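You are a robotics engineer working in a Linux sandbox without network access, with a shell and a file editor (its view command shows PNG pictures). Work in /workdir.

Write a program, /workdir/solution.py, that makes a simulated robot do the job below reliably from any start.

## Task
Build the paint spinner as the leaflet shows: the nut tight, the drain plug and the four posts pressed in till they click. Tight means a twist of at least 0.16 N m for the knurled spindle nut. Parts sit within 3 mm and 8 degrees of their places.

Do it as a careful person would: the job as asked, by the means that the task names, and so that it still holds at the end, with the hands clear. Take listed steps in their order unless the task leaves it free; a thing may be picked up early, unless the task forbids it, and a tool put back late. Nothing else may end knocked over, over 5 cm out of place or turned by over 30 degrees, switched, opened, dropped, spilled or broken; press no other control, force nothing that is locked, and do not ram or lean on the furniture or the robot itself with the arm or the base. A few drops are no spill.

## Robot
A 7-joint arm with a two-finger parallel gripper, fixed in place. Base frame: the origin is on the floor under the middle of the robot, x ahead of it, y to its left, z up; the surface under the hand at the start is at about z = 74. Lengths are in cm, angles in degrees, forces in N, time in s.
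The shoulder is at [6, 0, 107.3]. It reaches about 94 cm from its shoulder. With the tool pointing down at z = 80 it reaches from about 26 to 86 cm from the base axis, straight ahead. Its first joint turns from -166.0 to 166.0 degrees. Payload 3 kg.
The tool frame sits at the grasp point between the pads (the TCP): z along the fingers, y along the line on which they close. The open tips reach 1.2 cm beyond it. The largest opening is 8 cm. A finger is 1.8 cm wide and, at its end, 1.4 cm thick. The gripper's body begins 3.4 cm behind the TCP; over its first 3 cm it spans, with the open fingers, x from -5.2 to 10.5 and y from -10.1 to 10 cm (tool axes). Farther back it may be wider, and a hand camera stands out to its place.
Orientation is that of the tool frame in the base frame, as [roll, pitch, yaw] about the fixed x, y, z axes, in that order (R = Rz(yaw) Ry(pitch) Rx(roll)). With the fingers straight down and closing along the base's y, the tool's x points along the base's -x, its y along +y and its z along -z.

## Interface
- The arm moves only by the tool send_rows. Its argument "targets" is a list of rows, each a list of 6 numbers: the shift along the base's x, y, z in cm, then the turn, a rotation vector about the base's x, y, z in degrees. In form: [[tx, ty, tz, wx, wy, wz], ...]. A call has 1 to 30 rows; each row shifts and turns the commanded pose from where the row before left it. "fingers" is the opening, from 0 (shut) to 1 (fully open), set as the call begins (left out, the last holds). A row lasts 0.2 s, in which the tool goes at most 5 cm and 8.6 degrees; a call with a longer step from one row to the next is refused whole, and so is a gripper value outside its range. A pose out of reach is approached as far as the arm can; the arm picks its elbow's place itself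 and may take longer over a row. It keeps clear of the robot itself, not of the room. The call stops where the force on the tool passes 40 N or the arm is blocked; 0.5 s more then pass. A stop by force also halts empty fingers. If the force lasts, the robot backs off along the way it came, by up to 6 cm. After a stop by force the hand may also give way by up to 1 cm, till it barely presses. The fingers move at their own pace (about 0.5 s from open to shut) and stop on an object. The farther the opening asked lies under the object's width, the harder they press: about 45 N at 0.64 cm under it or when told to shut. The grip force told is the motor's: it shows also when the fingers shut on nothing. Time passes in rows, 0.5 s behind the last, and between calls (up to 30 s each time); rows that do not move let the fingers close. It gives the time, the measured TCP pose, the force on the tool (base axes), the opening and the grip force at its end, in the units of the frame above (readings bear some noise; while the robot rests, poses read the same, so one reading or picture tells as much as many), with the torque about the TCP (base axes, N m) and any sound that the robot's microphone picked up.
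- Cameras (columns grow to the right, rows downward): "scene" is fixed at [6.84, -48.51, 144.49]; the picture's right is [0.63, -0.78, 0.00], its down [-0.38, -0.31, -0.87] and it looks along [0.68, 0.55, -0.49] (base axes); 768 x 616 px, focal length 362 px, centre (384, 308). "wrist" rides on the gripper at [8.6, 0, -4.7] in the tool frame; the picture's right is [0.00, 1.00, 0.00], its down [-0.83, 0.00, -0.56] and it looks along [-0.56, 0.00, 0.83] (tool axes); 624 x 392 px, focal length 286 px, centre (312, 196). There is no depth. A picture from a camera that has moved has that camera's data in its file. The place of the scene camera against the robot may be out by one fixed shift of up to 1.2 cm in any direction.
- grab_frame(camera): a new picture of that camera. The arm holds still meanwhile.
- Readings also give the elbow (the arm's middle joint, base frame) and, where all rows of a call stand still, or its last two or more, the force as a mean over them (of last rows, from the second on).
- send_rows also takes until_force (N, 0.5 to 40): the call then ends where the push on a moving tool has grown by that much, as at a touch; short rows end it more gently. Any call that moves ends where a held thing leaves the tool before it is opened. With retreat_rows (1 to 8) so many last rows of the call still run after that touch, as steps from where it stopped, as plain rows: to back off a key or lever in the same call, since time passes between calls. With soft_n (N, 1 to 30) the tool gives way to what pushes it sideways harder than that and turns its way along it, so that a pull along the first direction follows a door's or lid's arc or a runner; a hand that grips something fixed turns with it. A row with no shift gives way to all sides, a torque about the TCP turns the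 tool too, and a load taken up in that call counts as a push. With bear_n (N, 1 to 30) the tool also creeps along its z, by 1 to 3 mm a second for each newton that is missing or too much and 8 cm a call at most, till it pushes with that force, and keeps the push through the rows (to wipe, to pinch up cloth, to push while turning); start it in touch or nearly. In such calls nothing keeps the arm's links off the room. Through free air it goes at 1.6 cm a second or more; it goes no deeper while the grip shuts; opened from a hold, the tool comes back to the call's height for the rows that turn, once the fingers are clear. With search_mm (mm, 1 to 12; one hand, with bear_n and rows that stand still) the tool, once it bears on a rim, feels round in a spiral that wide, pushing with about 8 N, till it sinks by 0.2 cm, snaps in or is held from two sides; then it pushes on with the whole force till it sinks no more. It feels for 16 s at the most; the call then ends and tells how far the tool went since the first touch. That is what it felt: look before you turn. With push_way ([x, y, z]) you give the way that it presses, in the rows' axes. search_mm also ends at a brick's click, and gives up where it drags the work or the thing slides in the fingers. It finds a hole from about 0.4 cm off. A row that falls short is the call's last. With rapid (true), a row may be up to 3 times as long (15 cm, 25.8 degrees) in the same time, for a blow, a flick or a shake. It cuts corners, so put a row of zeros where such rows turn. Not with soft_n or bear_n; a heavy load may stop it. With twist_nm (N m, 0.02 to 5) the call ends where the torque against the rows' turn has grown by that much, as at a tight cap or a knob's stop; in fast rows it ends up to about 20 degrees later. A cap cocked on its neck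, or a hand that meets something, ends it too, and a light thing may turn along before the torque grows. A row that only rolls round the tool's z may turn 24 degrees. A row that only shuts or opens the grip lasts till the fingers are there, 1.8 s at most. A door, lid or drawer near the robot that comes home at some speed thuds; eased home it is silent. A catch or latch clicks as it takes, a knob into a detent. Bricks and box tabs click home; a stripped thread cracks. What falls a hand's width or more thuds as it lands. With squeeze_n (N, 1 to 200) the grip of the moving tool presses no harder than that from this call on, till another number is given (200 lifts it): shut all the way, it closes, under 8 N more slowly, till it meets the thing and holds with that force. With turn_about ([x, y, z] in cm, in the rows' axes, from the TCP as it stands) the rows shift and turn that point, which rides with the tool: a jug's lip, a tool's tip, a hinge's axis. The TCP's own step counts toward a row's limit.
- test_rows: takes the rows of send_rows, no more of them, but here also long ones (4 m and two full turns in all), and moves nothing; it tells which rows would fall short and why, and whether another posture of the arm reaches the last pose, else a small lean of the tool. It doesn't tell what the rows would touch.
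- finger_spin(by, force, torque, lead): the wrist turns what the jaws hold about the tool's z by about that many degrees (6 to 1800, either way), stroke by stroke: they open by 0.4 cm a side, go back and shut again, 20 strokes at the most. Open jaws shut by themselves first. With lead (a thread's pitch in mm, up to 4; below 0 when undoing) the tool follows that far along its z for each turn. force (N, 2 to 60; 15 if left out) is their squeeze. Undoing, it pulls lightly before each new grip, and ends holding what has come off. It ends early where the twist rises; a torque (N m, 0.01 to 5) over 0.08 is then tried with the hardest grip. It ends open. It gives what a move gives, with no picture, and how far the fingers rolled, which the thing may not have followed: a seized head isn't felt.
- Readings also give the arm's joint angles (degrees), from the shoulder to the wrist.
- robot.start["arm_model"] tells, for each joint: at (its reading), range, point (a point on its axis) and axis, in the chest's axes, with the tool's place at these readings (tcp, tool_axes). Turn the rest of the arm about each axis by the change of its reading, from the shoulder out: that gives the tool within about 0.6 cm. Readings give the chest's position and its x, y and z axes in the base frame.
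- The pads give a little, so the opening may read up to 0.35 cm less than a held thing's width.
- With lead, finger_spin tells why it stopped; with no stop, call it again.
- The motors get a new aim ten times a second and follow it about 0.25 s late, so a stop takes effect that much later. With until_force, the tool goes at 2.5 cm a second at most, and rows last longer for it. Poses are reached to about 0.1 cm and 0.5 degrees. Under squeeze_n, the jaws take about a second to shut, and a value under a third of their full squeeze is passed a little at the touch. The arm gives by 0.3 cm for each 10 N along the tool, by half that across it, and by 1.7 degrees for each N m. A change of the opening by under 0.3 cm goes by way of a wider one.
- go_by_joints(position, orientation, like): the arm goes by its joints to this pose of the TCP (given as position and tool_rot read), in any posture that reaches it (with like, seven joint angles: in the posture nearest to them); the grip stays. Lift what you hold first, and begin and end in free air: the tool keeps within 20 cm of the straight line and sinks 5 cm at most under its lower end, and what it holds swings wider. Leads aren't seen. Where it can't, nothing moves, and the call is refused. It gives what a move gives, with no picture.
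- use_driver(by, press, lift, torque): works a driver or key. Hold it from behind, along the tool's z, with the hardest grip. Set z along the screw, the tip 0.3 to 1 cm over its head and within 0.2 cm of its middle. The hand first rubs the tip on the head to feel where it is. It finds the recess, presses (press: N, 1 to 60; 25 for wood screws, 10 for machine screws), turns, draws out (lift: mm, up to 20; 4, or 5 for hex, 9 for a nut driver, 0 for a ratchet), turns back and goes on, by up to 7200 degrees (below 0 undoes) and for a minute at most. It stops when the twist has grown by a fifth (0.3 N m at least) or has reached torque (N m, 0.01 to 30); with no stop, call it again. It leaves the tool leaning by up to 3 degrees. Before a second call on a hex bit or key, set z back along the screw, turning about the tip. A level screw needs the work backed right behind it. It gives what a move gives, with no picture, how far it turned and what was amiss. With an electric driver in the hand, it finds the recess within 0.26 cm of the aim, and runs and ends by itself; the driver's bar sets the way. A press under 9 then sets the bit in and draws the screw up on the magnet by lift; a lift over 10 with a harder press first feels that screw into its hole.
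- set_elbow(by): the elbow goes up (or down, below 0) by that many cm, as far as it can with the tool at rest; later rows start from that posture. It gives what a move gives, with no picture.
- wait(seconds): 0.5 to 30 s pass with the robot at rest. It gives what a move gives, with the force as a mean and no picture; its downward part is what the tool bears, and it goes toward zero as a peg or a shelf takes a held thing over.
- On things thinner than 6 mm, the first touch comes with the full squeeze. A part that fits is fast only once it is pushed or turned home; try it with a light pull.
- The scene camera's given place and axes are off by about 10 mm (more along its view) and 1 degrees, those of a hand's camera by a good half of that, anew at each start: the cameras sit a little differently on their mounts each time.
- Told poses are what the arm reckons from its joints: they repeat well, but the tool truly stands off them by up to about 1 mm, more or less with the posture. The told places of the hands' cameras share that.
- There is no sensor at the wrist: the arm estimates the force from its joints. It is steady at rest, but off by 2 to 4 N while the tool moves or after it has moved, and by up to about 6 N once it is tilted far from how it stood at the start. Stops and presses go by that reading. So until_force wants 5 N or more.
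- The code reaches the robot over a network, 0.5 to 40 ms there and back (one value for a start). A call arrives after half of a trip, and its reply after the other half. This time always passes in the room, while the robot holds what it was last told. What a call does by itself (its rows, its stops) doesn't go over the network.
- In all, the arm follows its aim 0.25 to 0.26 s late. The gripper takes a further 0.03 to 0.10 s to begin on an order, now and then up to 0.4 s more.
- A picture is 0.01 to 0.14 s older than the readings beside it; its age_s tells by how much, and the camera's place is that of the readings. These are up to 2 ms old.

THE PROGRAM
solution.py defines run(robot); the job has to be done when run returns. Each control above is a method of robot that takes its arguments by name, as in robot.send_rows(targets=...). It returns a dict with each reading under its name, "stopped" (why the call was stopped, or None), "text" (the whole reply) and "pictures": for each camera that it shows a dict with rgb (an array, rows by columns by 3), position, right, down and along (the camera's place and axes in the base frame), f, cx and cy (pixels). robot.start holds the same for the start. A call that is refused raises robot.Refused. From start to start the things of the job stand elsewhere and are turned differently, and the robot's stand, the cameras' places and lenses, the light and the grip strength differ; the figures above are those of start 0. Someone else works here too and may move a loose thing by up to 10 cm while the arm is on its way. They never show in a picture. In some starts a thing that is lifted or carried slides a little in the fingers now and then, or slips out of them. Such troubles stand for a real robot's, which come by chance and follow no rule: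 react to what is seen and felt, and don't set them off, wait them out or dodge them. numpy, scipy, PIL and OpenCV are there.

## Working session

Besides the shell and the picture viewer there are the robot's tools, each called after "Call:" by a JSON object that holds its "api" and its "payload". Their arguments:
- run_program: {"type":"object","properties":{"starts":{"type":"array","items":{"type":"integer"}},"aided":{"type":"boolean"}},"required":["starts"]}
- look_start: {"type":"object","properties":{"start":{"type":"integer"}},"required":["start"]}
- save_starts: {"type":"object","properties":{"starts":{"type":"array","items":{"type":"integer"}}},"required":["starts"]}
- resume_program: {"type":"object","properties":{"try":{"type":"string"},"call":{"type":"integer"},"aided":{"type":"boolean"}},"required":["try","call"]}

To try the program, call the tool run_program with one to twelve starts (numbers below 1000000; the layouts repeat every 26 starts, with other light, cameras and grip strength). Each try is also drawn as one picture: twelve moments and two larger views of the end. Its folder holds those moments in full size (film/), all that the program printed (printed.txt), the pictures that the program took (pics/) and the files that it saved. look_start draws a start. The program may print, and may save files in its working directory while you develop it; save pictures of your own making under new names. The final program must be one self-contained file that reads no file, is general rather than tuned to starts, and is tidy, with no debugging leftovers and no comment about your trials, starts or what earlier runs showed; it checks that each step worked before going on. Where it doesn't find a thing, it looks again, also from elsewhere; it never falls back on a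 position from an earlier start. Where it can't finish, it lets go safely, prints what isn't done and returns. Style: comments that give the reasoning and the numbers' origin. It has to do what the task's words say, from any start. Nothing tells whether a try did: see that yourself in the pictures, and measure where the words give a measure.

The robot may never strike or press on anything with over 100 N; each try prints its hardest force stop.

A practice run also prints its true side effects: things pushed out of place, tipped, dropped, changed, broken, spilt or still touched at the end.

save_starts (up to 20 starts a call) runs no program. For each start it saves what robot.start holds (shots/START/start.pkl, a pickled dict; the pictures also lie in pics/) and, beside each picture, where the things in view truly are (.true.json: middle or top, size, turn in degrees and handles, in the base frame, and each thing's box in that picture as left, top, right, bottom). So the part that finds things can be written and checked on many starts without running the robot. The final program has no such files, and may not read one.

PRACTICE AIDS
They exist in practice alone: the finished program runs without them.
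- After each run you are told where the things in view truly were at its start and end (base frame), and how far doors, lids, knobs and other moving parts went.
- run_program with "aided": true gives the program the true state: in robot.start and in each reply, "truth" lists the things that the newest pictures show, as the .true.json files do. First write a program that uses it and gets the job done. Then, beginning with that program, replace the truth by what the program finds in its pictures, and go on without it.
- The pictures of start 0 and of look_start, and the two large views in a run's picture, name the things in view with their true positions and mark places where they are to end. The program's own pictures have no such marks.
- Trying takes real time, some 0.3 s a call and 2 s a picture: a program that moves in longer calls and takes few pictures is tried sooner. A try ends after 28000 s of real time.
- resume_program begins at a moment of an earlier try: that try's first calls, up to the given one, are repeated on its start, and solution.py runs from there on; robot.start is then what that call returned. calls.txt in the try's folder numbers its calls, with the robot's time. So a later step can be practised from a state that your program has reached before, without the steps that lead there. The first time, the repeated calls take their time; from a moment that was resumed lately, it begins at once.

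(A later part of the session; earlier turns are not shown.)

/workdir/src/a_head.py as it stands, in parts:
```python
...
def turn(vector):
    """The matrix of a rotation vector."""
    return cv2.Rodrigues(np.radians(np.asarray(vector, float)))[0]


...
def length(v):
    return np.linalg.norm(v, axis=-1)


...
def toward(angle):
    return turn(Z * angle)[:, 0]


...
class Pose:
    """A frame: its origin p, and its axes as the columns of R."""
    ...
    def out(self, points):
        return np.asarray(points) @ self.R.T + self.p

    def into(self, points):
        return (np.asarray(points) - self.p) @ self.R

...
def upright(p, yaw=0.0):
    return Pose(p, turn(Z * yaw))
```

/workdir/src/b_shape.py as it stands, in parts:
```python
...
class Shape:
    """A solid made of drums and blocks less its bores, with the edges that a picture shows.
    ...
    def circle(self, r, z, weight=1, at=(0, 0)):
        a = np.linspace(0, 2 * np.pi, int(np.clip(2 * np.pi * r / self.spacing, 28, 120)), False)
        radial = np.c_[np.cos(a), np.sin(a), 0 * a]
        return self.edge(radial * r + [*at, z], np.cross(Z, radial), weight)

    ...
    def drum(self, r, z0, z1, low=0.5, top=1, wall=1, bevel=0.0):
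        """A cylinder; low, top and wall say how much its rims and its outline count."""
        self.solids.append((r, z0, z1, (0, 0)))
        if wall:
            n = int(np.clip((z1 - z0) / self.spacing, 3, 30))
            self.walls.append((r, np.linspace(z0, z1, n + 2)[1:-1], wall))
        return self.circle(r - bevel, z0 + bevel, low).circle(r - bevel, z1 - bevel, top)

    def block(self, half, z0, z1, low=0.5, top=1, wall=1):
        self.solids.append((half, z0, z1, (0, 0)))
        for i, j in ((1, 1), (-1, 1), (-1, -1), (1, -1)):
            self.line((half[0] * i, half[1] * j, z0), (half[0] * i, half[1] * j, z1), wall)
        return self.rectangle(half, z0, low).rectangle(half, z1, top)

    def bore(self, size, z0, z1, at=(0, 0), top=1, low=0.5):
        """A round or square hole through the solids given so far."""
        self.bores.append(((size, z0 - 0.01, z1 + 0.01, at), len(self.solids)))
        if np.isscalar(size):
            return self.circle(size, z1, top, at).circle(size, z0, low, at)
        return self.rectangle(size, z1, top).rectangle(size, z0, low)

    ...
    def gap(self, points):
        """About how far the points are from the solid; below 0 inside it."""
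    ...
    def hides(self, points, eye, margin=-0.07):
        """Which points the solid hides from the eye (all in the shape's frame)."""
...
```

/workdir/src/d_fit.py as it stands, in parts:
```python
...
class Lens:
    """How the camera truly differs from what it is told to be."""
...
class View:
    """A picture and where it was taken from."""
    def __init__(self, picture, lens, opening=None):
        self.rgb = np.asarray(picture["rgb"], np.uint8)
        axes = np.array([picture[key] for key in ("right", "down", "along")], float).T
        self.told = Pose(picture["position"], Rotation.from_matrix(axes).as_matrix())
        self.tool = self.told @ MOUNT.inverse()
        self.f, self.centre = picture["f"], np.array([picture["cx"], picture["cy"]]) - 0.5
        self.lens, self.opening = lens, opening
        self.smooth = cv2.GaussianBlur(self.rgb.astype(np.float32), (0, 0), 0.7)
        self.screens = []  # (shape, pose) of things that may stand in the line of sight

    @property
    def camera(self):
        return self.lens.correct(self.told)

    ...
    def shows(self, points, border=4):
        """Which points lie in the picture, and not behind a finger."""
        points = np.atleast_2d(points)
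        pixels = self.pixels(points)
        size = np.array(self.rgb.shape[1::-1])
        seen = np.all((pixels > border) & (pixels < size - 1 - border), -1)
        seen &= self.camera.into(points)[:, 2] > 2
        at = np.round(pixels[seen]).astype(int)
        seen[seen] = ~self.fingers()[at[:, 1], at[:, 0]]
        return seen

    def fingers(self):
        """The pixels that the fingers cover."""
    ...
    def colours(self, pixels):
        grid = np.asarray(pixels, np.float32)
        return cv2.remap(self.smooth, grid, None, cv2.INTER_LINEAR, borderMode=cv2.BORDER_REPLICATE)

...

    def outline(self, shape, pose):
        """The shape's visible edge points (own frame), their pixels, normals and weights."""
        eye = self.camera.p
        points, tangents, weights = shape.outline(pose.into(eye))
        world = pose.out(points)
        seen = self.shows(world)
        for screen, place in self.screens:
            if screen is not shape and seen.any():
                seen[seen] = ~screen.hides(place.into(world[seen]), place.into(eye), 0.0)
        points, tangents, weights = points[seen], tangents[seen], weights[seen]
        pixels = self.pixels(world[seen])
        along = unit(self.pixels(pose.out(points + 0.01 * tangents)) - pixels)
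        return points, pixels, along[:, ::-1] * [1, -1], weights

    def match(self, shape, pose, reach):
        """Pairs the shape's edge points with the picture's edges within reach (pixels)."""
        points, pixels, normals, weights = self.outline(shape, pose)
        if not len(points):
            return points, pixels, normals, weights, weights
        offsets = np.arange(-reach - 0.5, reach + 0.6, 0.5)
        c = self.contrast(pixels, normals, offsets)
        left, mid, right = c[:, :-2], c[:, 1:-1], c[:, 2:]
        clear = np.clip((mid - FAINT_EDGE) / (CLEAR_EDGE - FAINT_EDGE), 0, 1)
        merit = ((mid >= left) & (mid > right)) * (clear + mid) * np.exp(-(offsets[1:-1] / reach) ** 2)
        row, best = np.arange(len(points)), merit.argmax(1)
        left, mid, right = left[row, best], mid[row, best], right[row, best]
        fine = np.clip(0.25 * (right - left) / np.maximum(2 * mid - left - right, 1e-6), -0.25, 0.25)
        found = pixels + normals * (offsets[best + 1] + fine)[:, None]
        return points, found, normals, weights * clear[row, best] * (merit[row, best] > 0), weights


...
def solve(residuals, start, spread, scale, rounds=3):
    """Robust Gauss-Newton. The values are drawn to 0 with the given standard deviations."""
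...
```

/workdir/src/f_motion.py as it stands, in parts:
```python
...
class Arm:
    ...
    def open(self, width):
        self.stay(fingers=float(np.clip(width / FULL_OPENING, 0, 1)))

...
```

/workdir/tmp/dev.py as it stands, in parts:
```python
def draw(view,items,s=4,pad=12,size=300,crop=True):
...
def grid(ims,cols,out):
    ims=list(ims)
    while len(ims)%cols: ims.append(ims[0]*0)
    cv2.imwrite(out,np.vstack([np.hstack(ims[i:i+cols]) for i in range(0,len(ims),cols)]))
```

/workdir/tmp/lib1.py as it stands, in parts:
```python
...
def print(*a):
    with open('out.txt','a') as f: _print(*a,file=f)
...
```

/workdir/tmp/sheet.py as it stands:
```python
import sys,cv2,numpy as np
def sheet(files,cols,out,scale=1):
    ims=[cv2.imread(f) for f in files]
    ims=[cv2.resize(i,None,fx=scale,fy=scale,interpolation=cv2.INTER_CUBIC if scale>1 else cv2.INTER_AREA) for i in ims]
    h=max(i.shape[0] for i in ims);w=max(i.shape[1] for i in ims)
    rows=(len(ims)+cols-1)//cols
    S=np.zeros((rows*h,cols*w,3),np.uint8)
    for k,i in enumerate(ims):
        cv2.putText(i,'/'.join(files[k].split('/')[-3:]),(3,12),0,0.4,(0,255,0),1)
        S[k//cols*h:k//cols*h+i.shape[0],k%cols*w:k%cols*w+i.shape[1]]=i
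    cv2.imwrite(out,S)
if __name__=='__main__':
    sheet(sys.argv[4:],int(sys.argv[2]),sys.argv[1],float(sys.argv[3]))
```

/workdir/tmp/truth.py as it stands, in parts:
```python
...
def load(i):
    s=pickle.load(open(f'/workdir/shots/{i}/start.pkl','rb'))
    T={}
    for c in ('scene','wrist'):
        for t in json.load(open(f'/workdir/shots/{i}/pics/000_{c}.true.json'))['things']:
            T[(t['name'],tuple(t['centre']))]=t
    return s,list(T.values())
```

```bash
cd /workdir && grep -c False runs/016_*/out.txt | tr '\n' ' '; ls runs/016_start1/pics | head -3; cat tmp/dev.py; python - <<'EOF'
import json
L=json.load(open('runs/016_start1/log.json'))
print([l['tag'] for l in L]); print([t for l in L for t in l['truth'] if t['tilt']>50][0])
EOF
python tmp/sheet.py tmp/a.png 4 0.7 $(ls runs/016_start1/pics/*.png | head -20)
```

```text
runs/016_start0/out.txt:4 runs/016_start1/out.txt:0 runs/016_start10/out.txt:0 runs/016_start11/out.txt:0 runs/016_start13/out.txt:0 runs/016_start16/out.txt:0 runs/016_start18/out.txt:0 runs/016_start2/out.txt:0 runs/016_start3/out.txt:0 runs/016_start4/out.txt:0 runs/016_start5/out.txt:0 runs/016_start7/out.txt:0 000_scene.json
000_scene.png
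000_wrist.json
def draw(view,items,s=4,pad=12,size=300,crop=True):
    im=cv2.cvtColor(view.rgb,cv2.COLOR_RGB2BGR); im=(255*(im/255.)**0.75).astype(np.uint8)
    P=[view.outline(sh,po)[1] for sh,po in items]; P=np.vstack(P) if P else np.zeros((0,2))
    if not crop:
        for p in P: cv2.circle(im,tuple(int(x) for x in np.round(p)),0,(0,255,0),-1)
        return im[::-1,::-1].copy()
    if not len(P): return np.zeros((size,size,3),np.uint8)
    c=(P.min(0)+P.max(0))/2; h=(P.max(0)-P.min(0)).max()/2+pad; s=size/2/h
    M=np.array([[-s,0,size/2+s*c[0]],[0,-s,size/2+s*c[1]]])
    im=cv2.warpAffine(im,M,(size,size),flags=cv2.INTER_CUBIC)
    for p in P@M[:,:2].T+M[:,2]: cv2.circle(im,tuple(int(x) for x in np.round(p)),0,(0,255,0),-1)
    return im
def grid(ims,cols,out):
    ims=list(ims)
    while len(ims)%cols: ims.append(ims[0]*0)
    cv2.imwrite(out,np.vstack([np.hstack(ims[i:i+cols]) for i in range(0,len(ims),cols)]))
['r1', 'r1', 'r1', 'r1', 'r1', 'r1', 'r2', 'r2', 'r2', 'r2', 'r2', 'r2', 'r3', 'r3', 'r3', 'r3', 'r3', 'foot', 'foot', 'foot', 'foot', 'foot', 'foot', 'red canvas post', 'red canvas post', 'wide washer', 'wide washer', 'paint shield', 'paint shield']
{'name': 'red canvas post', 'centre': [57.1, 47.3, 74.7], 'size': [1.5, 1.5, 4.1], 'yaw': -123.0, 'tilt': 90, 'foot_top_z': [73.7, 75.8]}
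```

View /workdir/tmp/a.png

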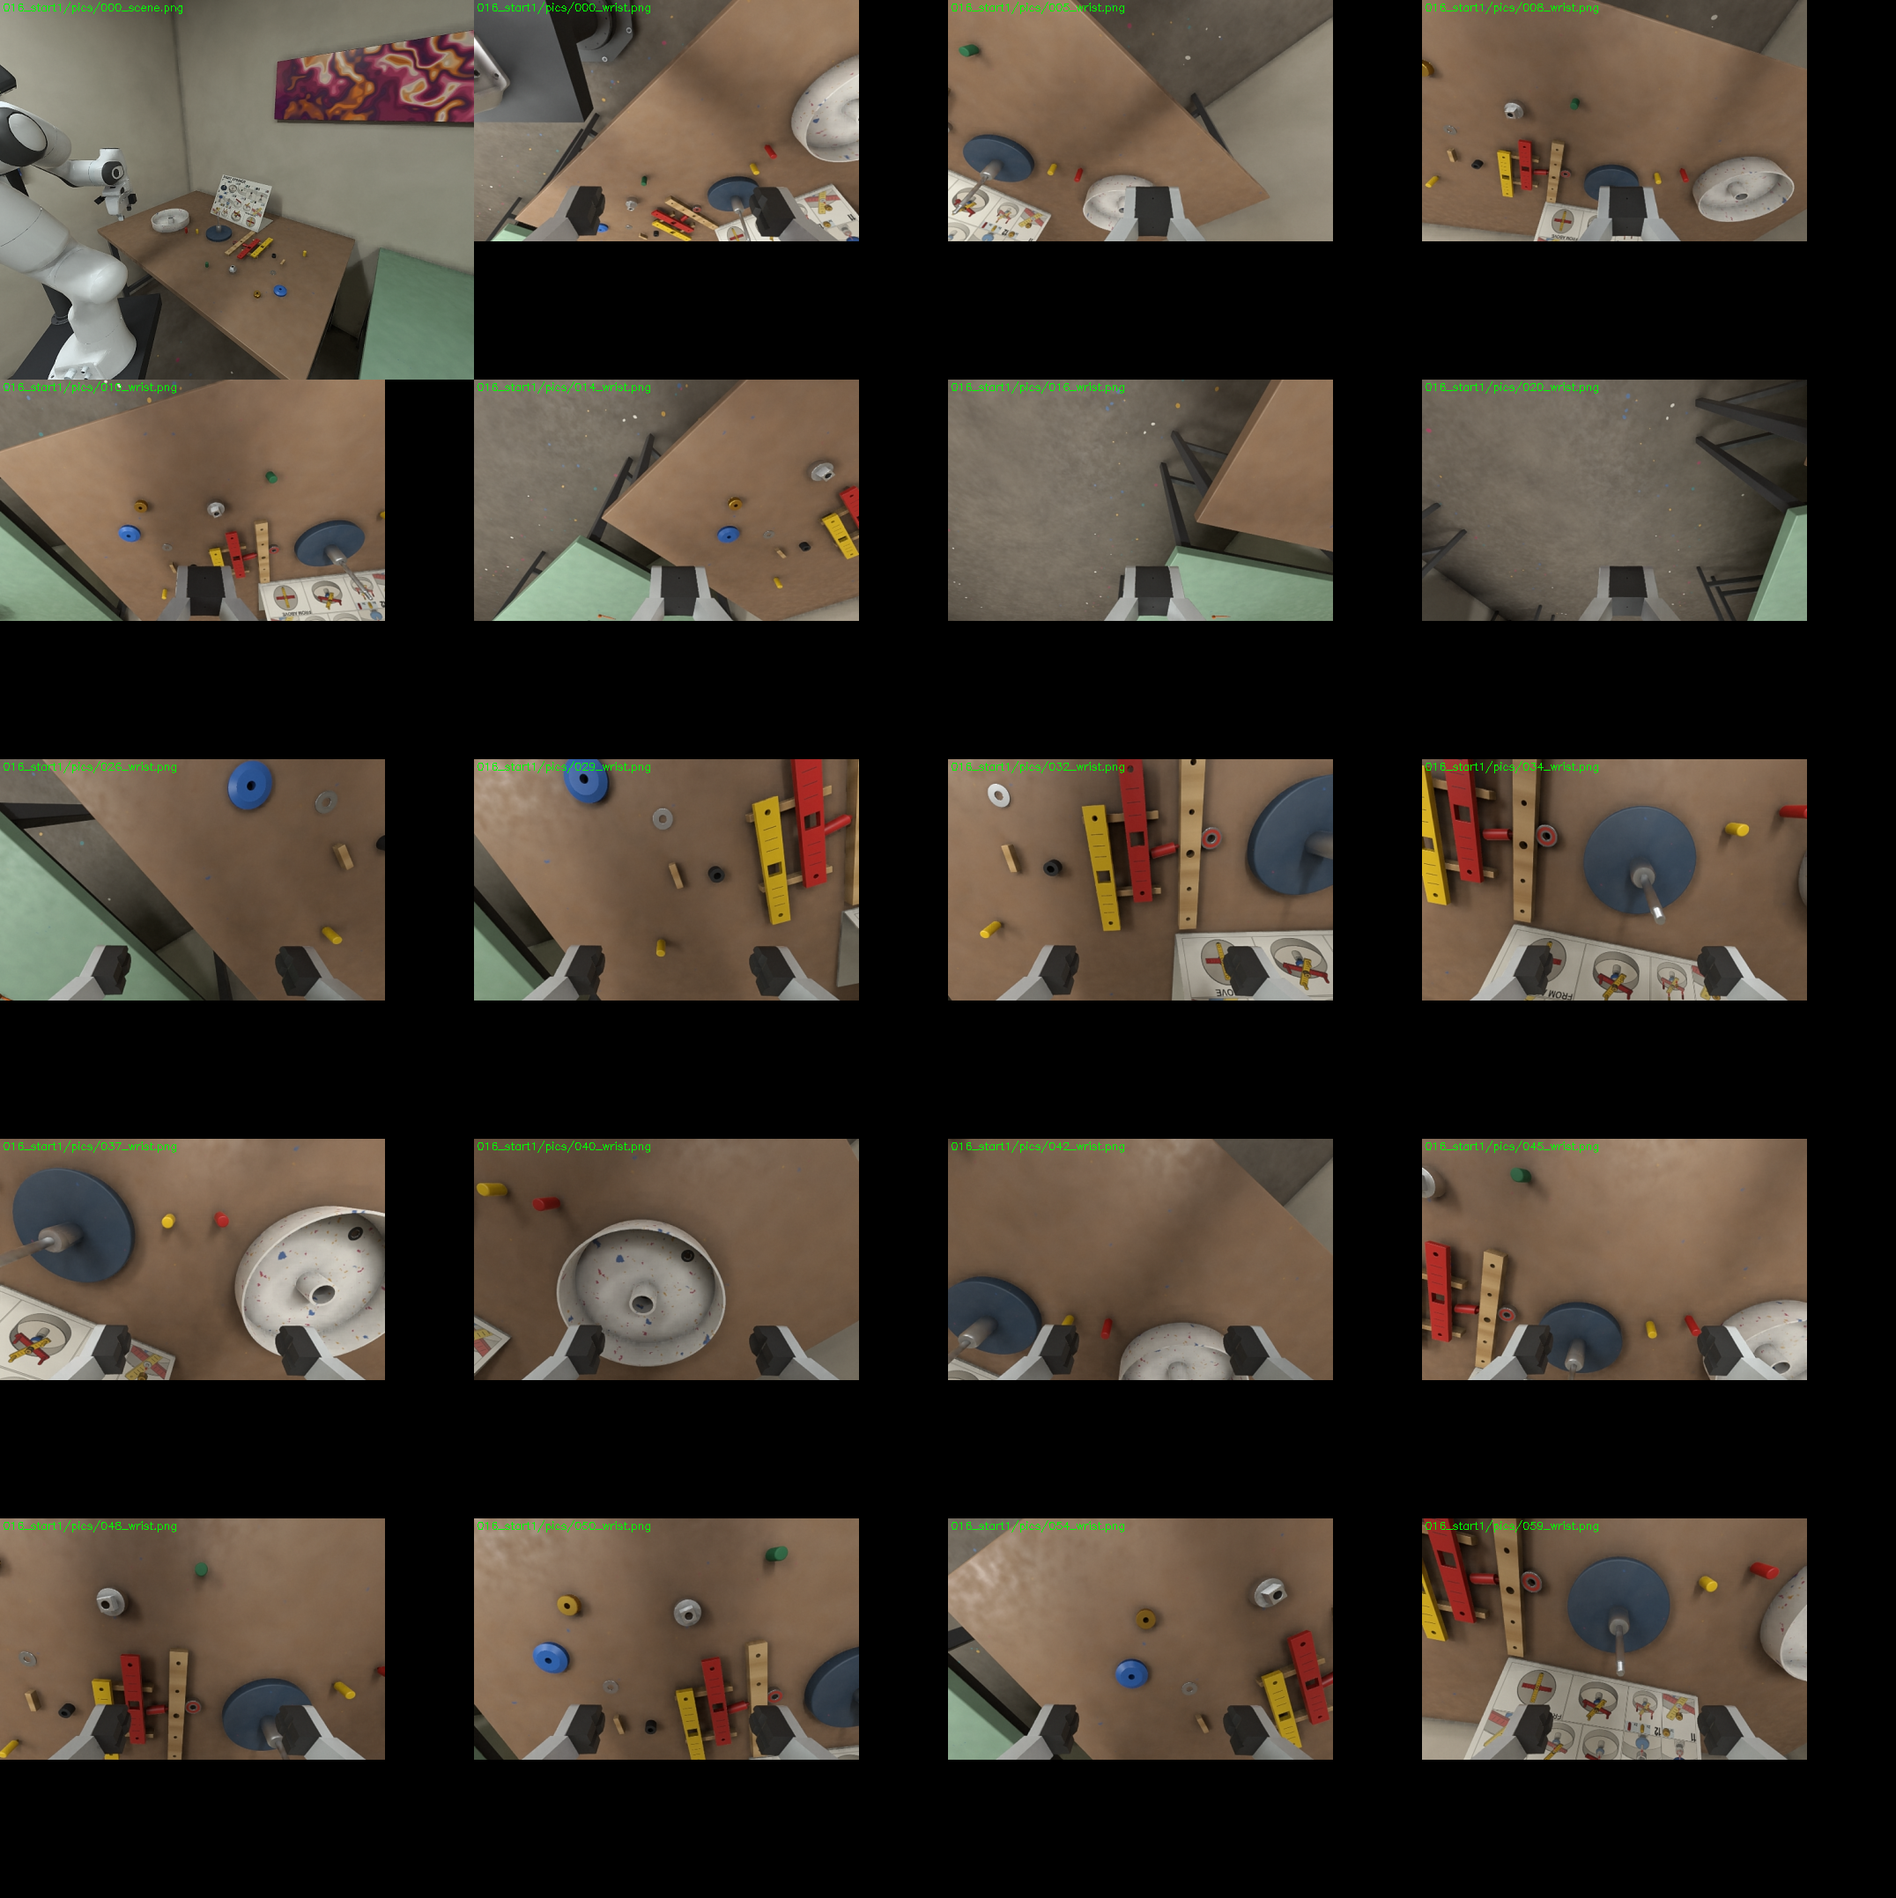

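```bash
cd /workdir && grep -B1 False runs/016_start0/out.txt | cut -c1-220; cat > tmp/data.py <<'EOF'
import glob,json,pickle,time,sys,os
for _f in sorted(glob.glob('/workdir/src/*.py')): exec(compile(open(_f).read(),_f,'exec'))
exec(open('/workdir/tmp/dev.py').read())
np.set_printoptions(precision=2,suppress=True,linewidth=200)
KIND={'splash bowl':'bowl','spacer sleeve':'sleeve','ball bearing':'bearing','paint shield':'shield','spinner hub':'hub','wide washer':'washer','red spinner arm':'red arm','yellow spinner arm':'yellow arm','drain plug':'plug','red canvas post':'red post','yellow canvas post':'yellow post','knurled spindle nut':'nut','cast spinner foot':'foot','leaflet':'leaflet'}
def picture(f):
    j=json.load(open(f[:-4]+'.json')); j['rgb']=cv2.imread(f)[...,::-1].copy(); return j
def load_run(d):
    L=json.load(open(d+'/log.json')); fs=sorted(glob.glob(d+'/pics/*_wrist.png'))[1:]
    assert len(fs)==len(L),(len(fs),len(L))
    lens=Lens(); views=[]; T={}
    for l,f in zip(L,fs):
        v=View(picture(f),lens,l['opening']); v.tag=l['tag']; v.truth=l['truth']; views.append(v)
        for t in l['truth']:
            T.setdefault((t['name'],tuple(np.round(t['centre'][:2])) if 'post' in t['name'] else 0),t)
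    T=[dict(t,kind=KIND[t['name']]) for t in T.values()]
    return views,lens,T
RUNS=sorted(glob.glob('/workdir/runs/01[67]_start*'),key=lambda d:int(d.split('start')[1]))
EOF
cat runs/016_start1/pics/008_wrist.json | tr -d ' \n'; echo; cat > tmp/col.py <<'EOF'
exec(open('tmp/data.py').read())
import matplotlib; matplotlib.use('Agg'); import matplotlib.pyplot as plt
EOF
python tmp/col.py
```

```text
True [-0.01 -0.    0.08] [-0.1  0.   0.2] [  28.   37.    0.   90.  -20.   40. -124.] [24.0, 37.4, 5.0, 89.9, -25.5, 40.4, -120.3] 
False [0.48 0.1  0.11] [ 0.9 -0.1 -5.1] [25. 72.  0.  0. -5. 73. 27.] [27.1, 72.6, -8.1, 25.2, 3.2, 73.5, 21.9] 
False [ 0.27  0.04 -1.02] [ 0.2  0.3 -0.9] [25. 76.  0.  0. -5. 68. 29.] [27.1, 77.0, -8.6, 24.2, 3.7, 69.9, 26.3] 
True [0.15 0.07 0.06] [-0.  -0.1 -0. ] [25. 72.  0.  0. -5. 73. 27.] [27.0, 71.0, -6.9, 28.2, 1.8, 71.9, 26.3] 
False [ 1.43 -2.38  0.03] [ 0.6 -0.6 33.9] [ 20.  72.   0.   0.   5.  73. -27.] [24.4, 72.6, -3.6, 25.0, 1.7, 73.4, 9.5] 
False [ 0.35 -0.11 -0.42] [-0.  -0.   2.9] [ 20.  76.   0.   0.   5.  68. -29.] [19.2, 74.2, 4.2, 30.0, 0.1, 66.8, -24.7] 
{"position":[19.58,23.31,107.0],"right":[-0.8676,0.4972,-0.0018],"down":[0.4099,0.7172,0.5636],"along":[0.2816,0.4882,-0.826],"f":286.3,"cx":312.0,"cy":196.0,"age_s":0.021}Traceback (most recent call last):
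  File "/workdir/tmp/col.py", line 2, in <module>
    import matplotlib; matplotlib.use('Agg'); import matplotlib.pyplot as plt
    ^^^^^^^^^^^^^^^^^
ModuleNotFoundError: No module named 'matplotlib'
```

```bash
cd /workdir && cat > src/c_parts.py <<'EOF'
# The parts' sizes were measured in close pictures.
TABLE = 74.0
ARM_HOLE = 8.0      # from an arm's middle to each post's hole
DRAIN_HOLE = 9.4    # from the bowl's middle to its drain
BOWL_FLOOR = 0.45
HUB_FLANGE = 1.6
POST_PEG, PLUG_PEG = 0.75, 0.6


def pin(r, height, peg_r, peg):
    return Shape(0.1).drum(peg_r, 0, peg, 0.5, 0, 0.5).drum(r, peg, height, 1, 1, 1, bevel=0.04)


def spinner_arm():
    shape = Shape().block((9.5, 1.4), 0, 0.8).bore((0.95, 0.95), 0, 0.8, low=1)
    for x in (-ARM_HOLE, ARM_HOLE):
        shape.bore(0.35, 0, 0.8, (x, 0), low=0)
    return shape


def post_rack():
    shape = Shape().block((12.9, 1.4), 0, 1.45, low=0.3)
    for x in (-10.9, -5.45, 0, 5.45, 10.9):
        shape.bore(0.35 if x else 0.55, 0, 1.45, (x, 0), low=0)
    return shape


SHAPES = {
    "foot": Shape().drum(8, 0, 2, 0.3, 1, 0.5).drum(1.5, 2, 6.1, 0.3).drum(0.5, 6.1, 13.4, 0, 0)
                   .drum(0.4, 13.4, 14.9, 0, 0.5, bevel=0.04),
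    "bowl": Shape().drum(12, 0, 5.05).bore(11.7, 0, 5.05, low=0).drum(11.8, 0, BOWL_FLOOR, 0, 0, 0)
                   .drum(2.0, BOWL_FLOOR, 4.05, 0).bore(1.55, 0, 4.05, low=0),
    "drain": Shape().drum(1.0, -0.3, 0, 0, 1, 0).circle(0.6, 0, 0.3),
    "plug": pin(0.8, 2.7, 0.53, PLUG_PEG),
    "sleeve": Shape().drum(1.1, 0, 1.5).bore(0.54, 0, 1.5),
    "bearing": Shape().drum(1.5, 0, 1, 0.3, 0.5).bore(0.54, 0, 1, low=0).circle(1.24, 1).circle(0.81, 1),
    "shield": Shape().drum(2.7, 0, 0.8).drum(1.8, 0.8, 1.3, 0, 0.3, 0).bore(0.54, 0, 1.3),
    "hub": Shape().drum(1.9, 0, HUB_FLANGE, 0.3).block((0.9, 0.9), HUB_FLANGE, 3.12).bore(0.54, 0, 3.12),
    "red arm": spinner_arm(),
    "yellow arm": spinner_arm(),
    "washer": Shape().drum(1.4, 0, 0.2, 0.3, 1, 0).bore(0.54, 0, 0.2, low=0.3),
    "nut": Shape().drum(1.41, 0, 1.4, bevel=0.04).bore(0.415, 0, 1.4),
    "red post": pin(0.745, 4.1, 0.3, POST_PEG),
    "yellow post": pin(0.745, 3.3, 0.3, POST_PEG),
    "rack": post_rack(),
    "rest": Shape().block((5, 0.5), 0, 1.4, low=0.3),
    "block": Shape().block((1.9, 0.45), 0, 1.4, low=0.3),
}


class Thing:
    """Something of a known kind at a known pose."""

    def __init__(self, kind, pose):
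        self.kind, self.shape, self.pose = kind, SHAPES[kind], pose

    @property
    def centre(self):
        return self.pose.out(Z * self.shape.height / 2)

    @classmethod
    def about(cls, kind, centre, R=np.eye(3)):
        return cls(kind, Pose(centre - R[:, 2] * SHAPES[kind].height / 2, R))


EOF
python - <<'EOF'
s=open('src/d_fit.py').read()
s=s.replace('''        self.screens = []  # (shape, pose) of things that may stand in the line of sight
''','''        self.cover = self.fingers()
''')
s=s.replace("~self.fingers()[at","~self.cover[at")
a=s.index("    def outline(self, shape, pose):"); b=s.index("        points, tangents, weights = points[seen]")
s=s[:a]+'''    def sees(self, points, screens):
        """Which points are in the picture with none of the screening things before them."""
        seen = self.shows(points)
        for screen in screens:
            if seen.any():
                place = screen.pose
                seen[seen] = ~screen.shape.hides(place.into(points[seen]), place.into(self.camera.p))
        return seen

    def outline(self, thing, screens=()):
        """The thing's visible edge points (own frame), their pixels, normals and weights."""
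        pose = thing.pose
        points, tangents, weights = thing.shape.outline(pose.into(self.camera.p))
        world = pose.out(points)
        seen = self.sees(world, screens)
'''+s[b:]
s=s.replace('''def match(self, shape, pose, reach):
        """Pairs the shape's edge points with the picture's edges within reach (pixels)."""
        points, pixels, normals, weights = self.outline(shape, pose)''','''def match(self, thing, reach, screens=()):
        """Pairs the thing's edge points with the picture's edges within reach (pixels)."""
        points, pixels, normals, weights = self.outline(thing, screens)''')
s+='''def fit(things, views, spread, reaches, screens=(), lens_spread=0, axes=np.eye(3)):
    """Moves the things, and the lens if it has any spread, till their edges lie on the pictures'.

    spread says how far a thing may be off along and about the axes; 0 holds it fast. Edges are
    paired anew for each of the reaches.
    """
    lens, n = views[0].lens, len(views[0].lens.values)
    first = [(thing.centre, thing.pose.R) for thing in things]
    values = np.r_[lens.values, np.zeros(6 * len(things))]
    spreads = np.r_[np.broadcast_to(lens_spread, n), np.tile(spread, len(things))]

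    def residuals(values):
        lens.values = values[:n]
        for thing, (centre, R), v in zip(things, first, values[n:].reshape(-1, 2, 3)):
            thing.pose = Thing.about(thing.kind, centre + axes @ v[0], turn(axes @ v[1]) @ R).pose
        misses = [np.sum((view.pixels(thing.pose.out(m[0])) - m[1]) * m[2], 1) for view, thing, m in pairs]
        return np.concatenate(misses), np.concatenate([m[3] for _, _, m in pairs])

    for reach in reaches:
        pairs = [(view, thing, view.match(thing, reach, [s for s in screens if s is not thing]))
                 for view in views for thing in things]
        pairs = [pair for pair in pairs if pair[2][3].any()]
        if pairs:
            values = solve(residuals, values, spreads, 0.3 + reach / 3)
            residuals(values)


'''
open('src/d_fit.py','w').write(s)
s=open('tmp/dev.py').read()
s=s.replace("P=[view.outline(sh,po)[1] for sh,po in items]","P=[view.outline(t,[s for s in screens if s is not t])[1] for t in items]").replace("crop=True):","crop=True,screens=()):")
open('tmp/dev.py','w').write(s)
EOF
cat > tmp/cal0.py <<'EOF'
exec(open('tmp/data.py').read())
res={}
for d in RUNS:
    views,lens,T=load_run(d); t0=time.time()
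    tr={t['kind']:t for t in T}
    foot=Thing('foot',upright([*tr['foot']['centre'][:2],74])); bowl=Thing('bowl',upright([*tr['bowl']['centre'][:2],74]))
    S=[v for v in views if v.tag[0]=='r' and len(v.tag)==2]; F=[v for v in views if v.tag=='foot']
    LS=np.array([.7,.7,.7,.7,.7,.7,0,0])
    fit([foot,bowl],S,[3,3,0,0,0,0],(16,10,6,3),lens_spread=LS); a=lens.values.copy()
    fit([foot,bowl],S+F,[3,3,0,0,0,0],(8,4,2),lens_spread=LS); b=lens.values.copy()
    things=[Thing('foot',foot.pose),Thing('bowl',bowl.pose)]+[Thing(t['kind'],upright([*t['centre'][:2],round(t['centre'][2]-SHAPES[t['kind']].height/2-74.01,0)*1.4+74],t['yaw'])) for t in T if t['kind'] not in('foot','bowl','leaflet') and t['tilt']==0]
    p0=np.array([t.pose.p for t in things])
    fit(things,S+F,[1,1,0,0,0,3],(4,2),things,lens_spread=LS); c=lens.values.copy()
    e=np.array([t.pose.p for t in things])-p0
    res[d]=(c,[(t.kind,t.pose.p,t.pose.R) for t in things])
    fit(things,S+F,[1,1,0,0,0,3],(2,),things,lens_spread=LS+[0,0,0,0,0,0,1,1]); 
    print(d[-7:],a[:6],(b-a)[:6],(c-b)[:6],lens.values[6:],'foot',foot.pose.p[:2]-tr['foot']['centre'][:2],'parts',np.median(e[2:],0)[:2],np.std(e[2:],0)[:2],round(time.time()-t0),flush=True)
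pickle.dump(res,open('tmp/cal0.pkl','wb'))
EOF
python tmp/cal0.py
```

```text
_start0 [ 0.05  0.41 -0.68  0.12  0.12  0.16] [ 0.03 -0.19 -0.01 -0.09 -0.02 -0.01] [ 0.   -0.1   0.11 -0.13 -0.    0.01] [-0.05  0.03] foot [ 0.04 -0.04] parts [ 0.02 -0.07] [0.03 0.03] 9
_start1 [-0.52 -0.03  0.04 -0.28 -0.15 -0.35] [-0.06 -0.07 -0.02 -0.02 -0.03  0.03] [-0.05 -0.04  0.12  0.01  0.08  0.01] [ 0.31 -0.03] foot [ 0.02 -0.05] parts [ 0.03 -0.08] [0.03 0.03] 7
_start2 [ 0.59  0.22  1.12  0.21  0.09 -0.19] [-0.12 -0.25  0.05 -0.16 -0.06  0.12] [-0.04 -0.11  0.08 -0.13  0.02  0.04] [0.2  0.07] foot [ 0.03 -0.04] parts [-0.   -0.08] [0.03 0.03] 6
_start3 [-0.35  0.5   0.26  0.15 -0.1  -0.12] [ 0.03 -0.17 -0.03 -0.03 -0.02 -0.  ] [-0.01 -0.07  0.07 -0.1   0.03  0.03] [0.37 0.04] foot [-0.08  0.03] parts [-0.14  0.08] [0.03 0.03] 6
_start4 [-1.44  1.03  0.63  1.43  0.53  0.77] [ 0.13 -0.01  0.23  0.1  -0.26 -0.19] [ 0.04 -0.03  0.01 -0.03  0.   -0.07] [ 0.11 -0.07] foot [ 0.69 -0.86] parts [-0.02  0.02] [0.05 0.06] 6
_start5 [-0.02  0.42 -0.26  0.3   0.09  0.36] [-0.03 -0.01 -0.02  0.02 -0.01  0.01] [-0.   -0.06  0.03 -0.08  0.01  0.02] [ 0.08 -0.01] foot [0.08 0.12] parts [0.08 0.08] [0.04 0.05] 6
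_start7 [ 0.42  0.32 -0.38  0.31  0.32  0.08] [-0.07 -0.13 -0.   -0.07 -0.01  0.02] [-0.01 -0.07  0.07 -0.08  0.02  0.02] [0.14 0.01] foot [ 0.   -0.05] parts [ 0.01 -0.03] [0.03 0.04] 8
start10 [ 0.53 -0.06 -1.45 -0.13 -0.12  0.74] [-0.19 -0.12 -0.01 -0.06 -0.01  0.09] [-0.03 -0.01  0.05  0.01  0.04  0.02] [0.13 0.03] foot [0.01 0.01] parts [0.01 0.  ] [0.04 0.03] 7
start11 [ 0.15  0.04 -0.34 -0.47 -0.49 -0.08] [ 0.13 -0.09  0.   -0.06 -0.04 -0.05] [ 0.   -0.03  0.05 -0.02 -0.02  0.  ] [-0.03  0.04] foot [-0.01 -0.01] parts [-0.02  0.01] [0.04 0.04] 7
start13 [ 0.15 -0.62 -0.3  -0.05 -0.15  0.08] [-0.05  0.07 -0.02  0.07 -0.01  0.03] [-0.04 -0.08  0.06 -0.1   0.08  0.07] [-0.08 -0.  ] foot [-0.01  0.02] parts [-0.02 -0.06] [0.03 0.03] 7
start16 [ 0.17 -0.1  -0.13 -0.27  0.02 -0.49] [-0.13  0.01 -0.01  0.03  0.    0.1 ] [-0.01 -0.06  0.03 -0.09  0.02  0.03] [-0.04  0.02] foot [0.08 0.1 ] parts [0.05 0.07] [0.04 0.03] 6
start18 [-0.3   0.49 -0.98  0.32 -0.53  0.53] [ 0.02 -0.07 -0.03 -0.01 -0.05  0.  ] [-0.02 -0.04  0.05 -0.05  0.02  0.01] [ 0.18 -0.01] foot [-0.   -0.01] parts [-0.02 -0.02] [0.03 0.03] 7
```

```bash
cd /workdir && cat > tmp/v.py <<'EOF'
exec(open('tmp/data.py').read())
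d=[r for r in RUNS if r.endswith('start4')][0]
views,lens,T=load_run(d); c,th=pickle.load(open('tmp/cal0.pkl','rb'))[d]; lens.values=c
things=[Thing(k,Pose(p,R)) for k,p,R in th]
print([t for t in T if t['kind']=='foot'],things[0].pose.p)
grid([draw(v,things,crop=False,screens=things) for v in views if v.tag=='foot'][:4],2,'tmp/a.png')
EOF
python tmp/v.py
```

```text
[{'name': 'cast spinner foot', 'centre': [69.0, 18.0, 81.4], 'size': [16.0, 16.0, 14.9], 'yaw': -90.0, 'tilt': 0, 'foot_top_z': [74.0, 88.9], 'kind': 'foot'}] [69.66 17.18 74.  ]
```

View /workdir/tmp/a.png

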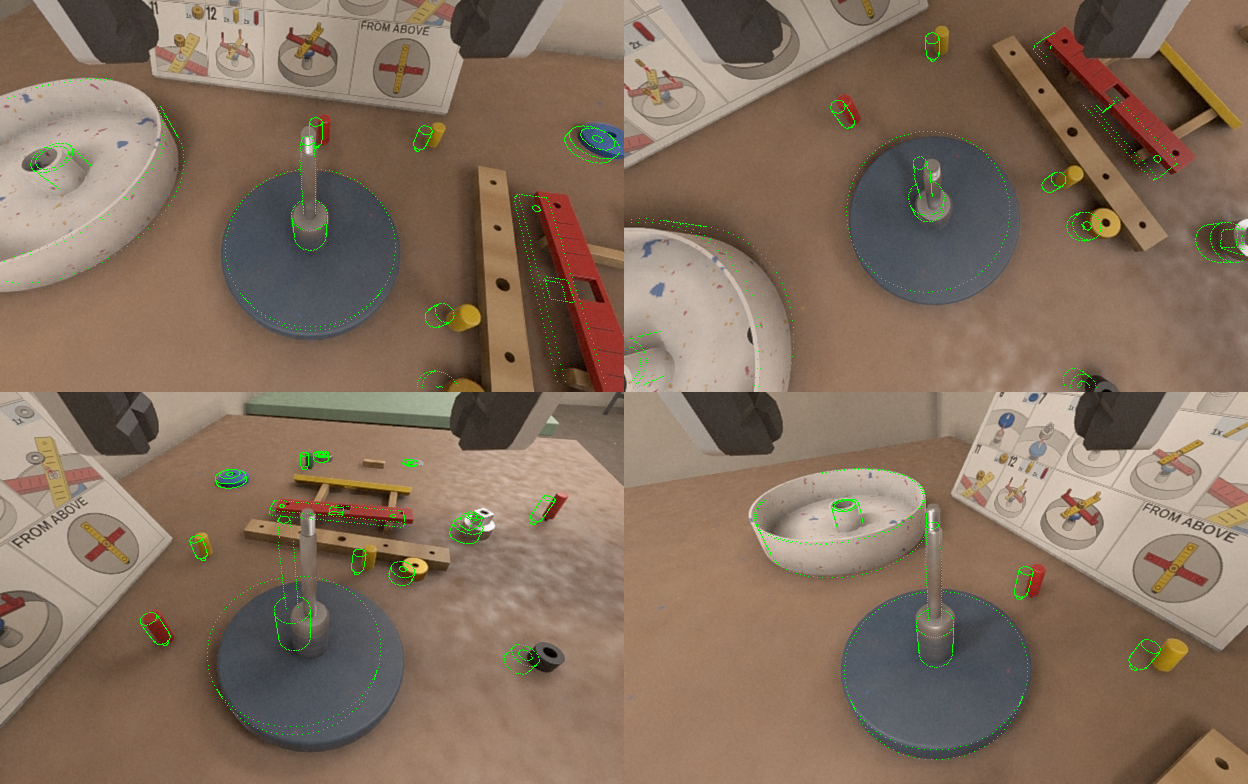

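```bash
cd /workdir && cat > tmp/col.py <<'EOF'
exec(open('tmp/data.py').read())
cal=pickle.load(open('tmp/cal0.pkl','rb')); rng=np.random.default_rng(0)
def inner(sh):
    p=rng.uniform([-sh.radius,-sh.radius,0],[sh.radius,sh.radius,sh.height],(60000,3)); g=sh.gap(p); return p[g<max(g.min()*0.6,-0.25)][:60]
IN={k:inner(s) for k,s in SHAPES.items()}; IN['foot']=IN['foot'][length(IN['foot'][:,:2])>4]
D={}
for d in RUNS:
    if d.endswith('start4'): continue
    views,lens,T=load_run(d); lens.values,th=cal[d]; things=[Thing(k,Pose(p,R)) for k,p,R in th]
    fy=[t for t in T if t['kind']=='foot'][0]['yaw']
    things.append(Thing('rack',upright(things[0].pose.p+toward(fy)*16.5,fy+90)))
    tabs=[];fing=[]
    for v in views:
        s=v.smooth[::4,::4].reshape(-1,3)+2; a=np.log(s[:,0]/s[:,1]); b=np.log(s[:,1]/s[:,2])
        m=(a>0.15)&(a<0.5)&(b>0.1)&(b<0.55)
        if m.mean()<0.25: continue
        tab=np.median(s[m],0); tabs.append([np.median(a[m]),np.median(b[m]),np.log(tab.mean())])
        def feat(c): c=c+2; return np.c_[np.log(c[:,0]/c[:,1]),np.log(c[:,1]/c[:,2]),np.log(c.mean(1))]-tabs[-1]
        for t in things:
            p=t.pose.out(IN[t.kind]); p=p[v.sees(p,[o for o in things if o is not t])]
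            if len(p) and length(t.centre-v.camera.p)<45: D.setdefault(t.kind,[]).append(feat(v.colours(v.pixels(p)[None])[0]))
        p=np.array([t.pose.p for t in things])[rng.integers(len(things),size=300)]*[1,1,0]+np.c_[rng.uniform(-6,6,(300,2)),np.full(300,74)]
        p=p[v.sees(p,things)]
        if len(p): D.setdefault('table',[]).append(feat(v.colours(v.pixels(p)[None])[0]))
    tabs=np.array(tabs); print(d[-7:],tabs.mean(0),tabs.std(0))
D={k:np.vstack(x) for k,x in D.items()}; pickle.dump(D,open('tmp/col.pkl','wb'))
for k,x in D.items(): print('%-12s'%k,len(x),*[np.percentile(x[:,i],[3,20,50,80,97]) for i in range(3)])
C={'foot':(140,90,40),'bowl':(255,255,255),'sleeve':(90,90,90),'bearing':(255,0,255),'shield':(255,120,0),'hub':(255,255,0),'washer':(160,255,160),'red arm':(0,0,255),'red post':(60,60,200),'yellow arm':(0,255,255),'yellow post':(0,200,200),'plug':(0,200,0),'nut':(0,130,255),'rack':(180,180,255),'table':(40,70,120)}
ims=[np.zeros((760,700,3),np.uint8) for _ in range(2)]
for k in ['table']+[k for k in C if k!='table']:
    x=D[k][rng.permutation(len(D[k]))[:2500 if k!='table' else 20000]]
    for p in x:
        cv2.circle(ims[0],(int(330+p[0]*220),int(520-p[1]*220)),0,C[k],-1)
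        if abs(p[0])<.5: cv2.circle(ims[1],(int(350+(p[0]+p[1])*300),int(260-p[2]*220)),0,C[k],-1)
grid(ims,2,'tmp/a.png')
EOF
python tmp/col.py
```

```text
_start0 [0.25 0.26 4.62] [0.01 0.01 0.08]
_start1 [0.23 0.25 4.54] [0.01 0.01 0.08]
_start2 [0.29 0.3  4.47] [0.01 0.01 0.08]
_start3 [0.34 0.33 4.43] [0.04 0.04 0.1 ]
_start5 [0.21 0.24 4.5 ] [0.   0.01 0.07]
_start7 [0.28 0.29 4.57] [0.02 0.01 0.09]
start10 [0.25 0.23 4.54] [0.01 0.01 0.1 ]
start11 [0.18 0.2  4.54] [0.   0.01 0.08]
start13 [0.27 0.27 4.62] [0.01 0.02 0.08]
start16 [0.27 0.28 4.56] [0.01 0.01 0.1 ]
start18 [0.28 0.34 4.54] [0.01 0.01 0.07]
table        25757 [-0.08 -0.01  0.01  0.03  0.15] [-0.1  -0.02  0.01  0.04  0.21] [-0.95 -0.3  -0.08  0.07  0.3 ]
sleeve       4561 [-0.25 -0.23 -0.2  -0.14 -0.01] [-0.26 -0.23 -0.2  -0.14  0.07] [-2.42 -1.41 -0.95 -0.71 -0.19]
bearing      4587 [-0.21 -0.09  0.19  0.65  0.85] [-0.24 -0.2  -0.13 -0.06  0.02] [-0.75 -0.27 -0.11  0.14  0.8 ]
hub          5205 [-0.24 -0.23 -0.2  -0.14  0.01] [-0.25 -0.23 -0.2  -0.14  0.02] [-0.86 -0.06  0.25  0.54  0.85]
shield       4665 [-0.9  -0.83 -0.76 -0.65 -0.42] [-0.84 -0.79 -0.76 -0.71 -0.53] [-0.74 -0.23 -0.06  0.11  0.43]
washer       4806 [-0.23 -0.19 -0.17 -0.15 -0.12] [-0.24 -0.18 -0.16 -0.14 -0.11] [-0.1   0.04  0.14  0.23  0.72]
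plug         5478 [-1.01 -0.95 -0.89 -0.83 -0.73] [0.09 0.14 0.19 0.27 0.39] [-1.37 -1.05 -0.66 -0.35 -0.14]
red arm      6227 [0.42 0.94 1.05 1.13 1.2 ] [-0.21 -0.15 -0.11 -0.08  0.01] [-0.56 -0.35 -0.24 -0.1   0.14]
yellow arm   4265 [-0.06 -0.04 -0.03 -0.01  0.03] [0.5  1.11 1.3  1.42 1.74] [-0.34  0.11  0.26  0.4   0.52]
red post     9206 [0.69 1.02 1.2  1.31 1.4 ] [-0.2  -0.12 -0.01  0.08  0.27] [-0.93 -0.71 -0.43 -0.19  0.1 ]
yellow post  8304 [-0.06 -0.03  0.    0.05  0.11] [0.69 1.13 1.57 1.83 2.1 ] [-0.5  -0.25  0.06  0.3   0.48]
nut          5108 [-0.16  0.02  0.08  0.13  0.31] [0.31 0.69 0.83 0.94 1.61] [-1.09 -0.33 -0.12  0.07  0.75]
rack         7190 [-0.06 -0.03 -0.01  0.02  0.1 ] [0.06 0.1  0.13 0.18 0.35] [-0.84  0.07  0.22  0.35  0.54]
foot         5119 [-0.45 -0.41 -0.38 -0.34 -0.16] [-0.44 -0.41 -0.39 -0.35 -0.17] [-0.75 -0.51 -0.36 -0.21 -0.03]
bowl         2511 [-0.22 -0.21 -0.19 -0.17 -0.1 ] [-0.23 -0.21 -0.19 -0.16 -0.1 ] [-0.28  0.22  0.49  0.68  0.8 ]
```

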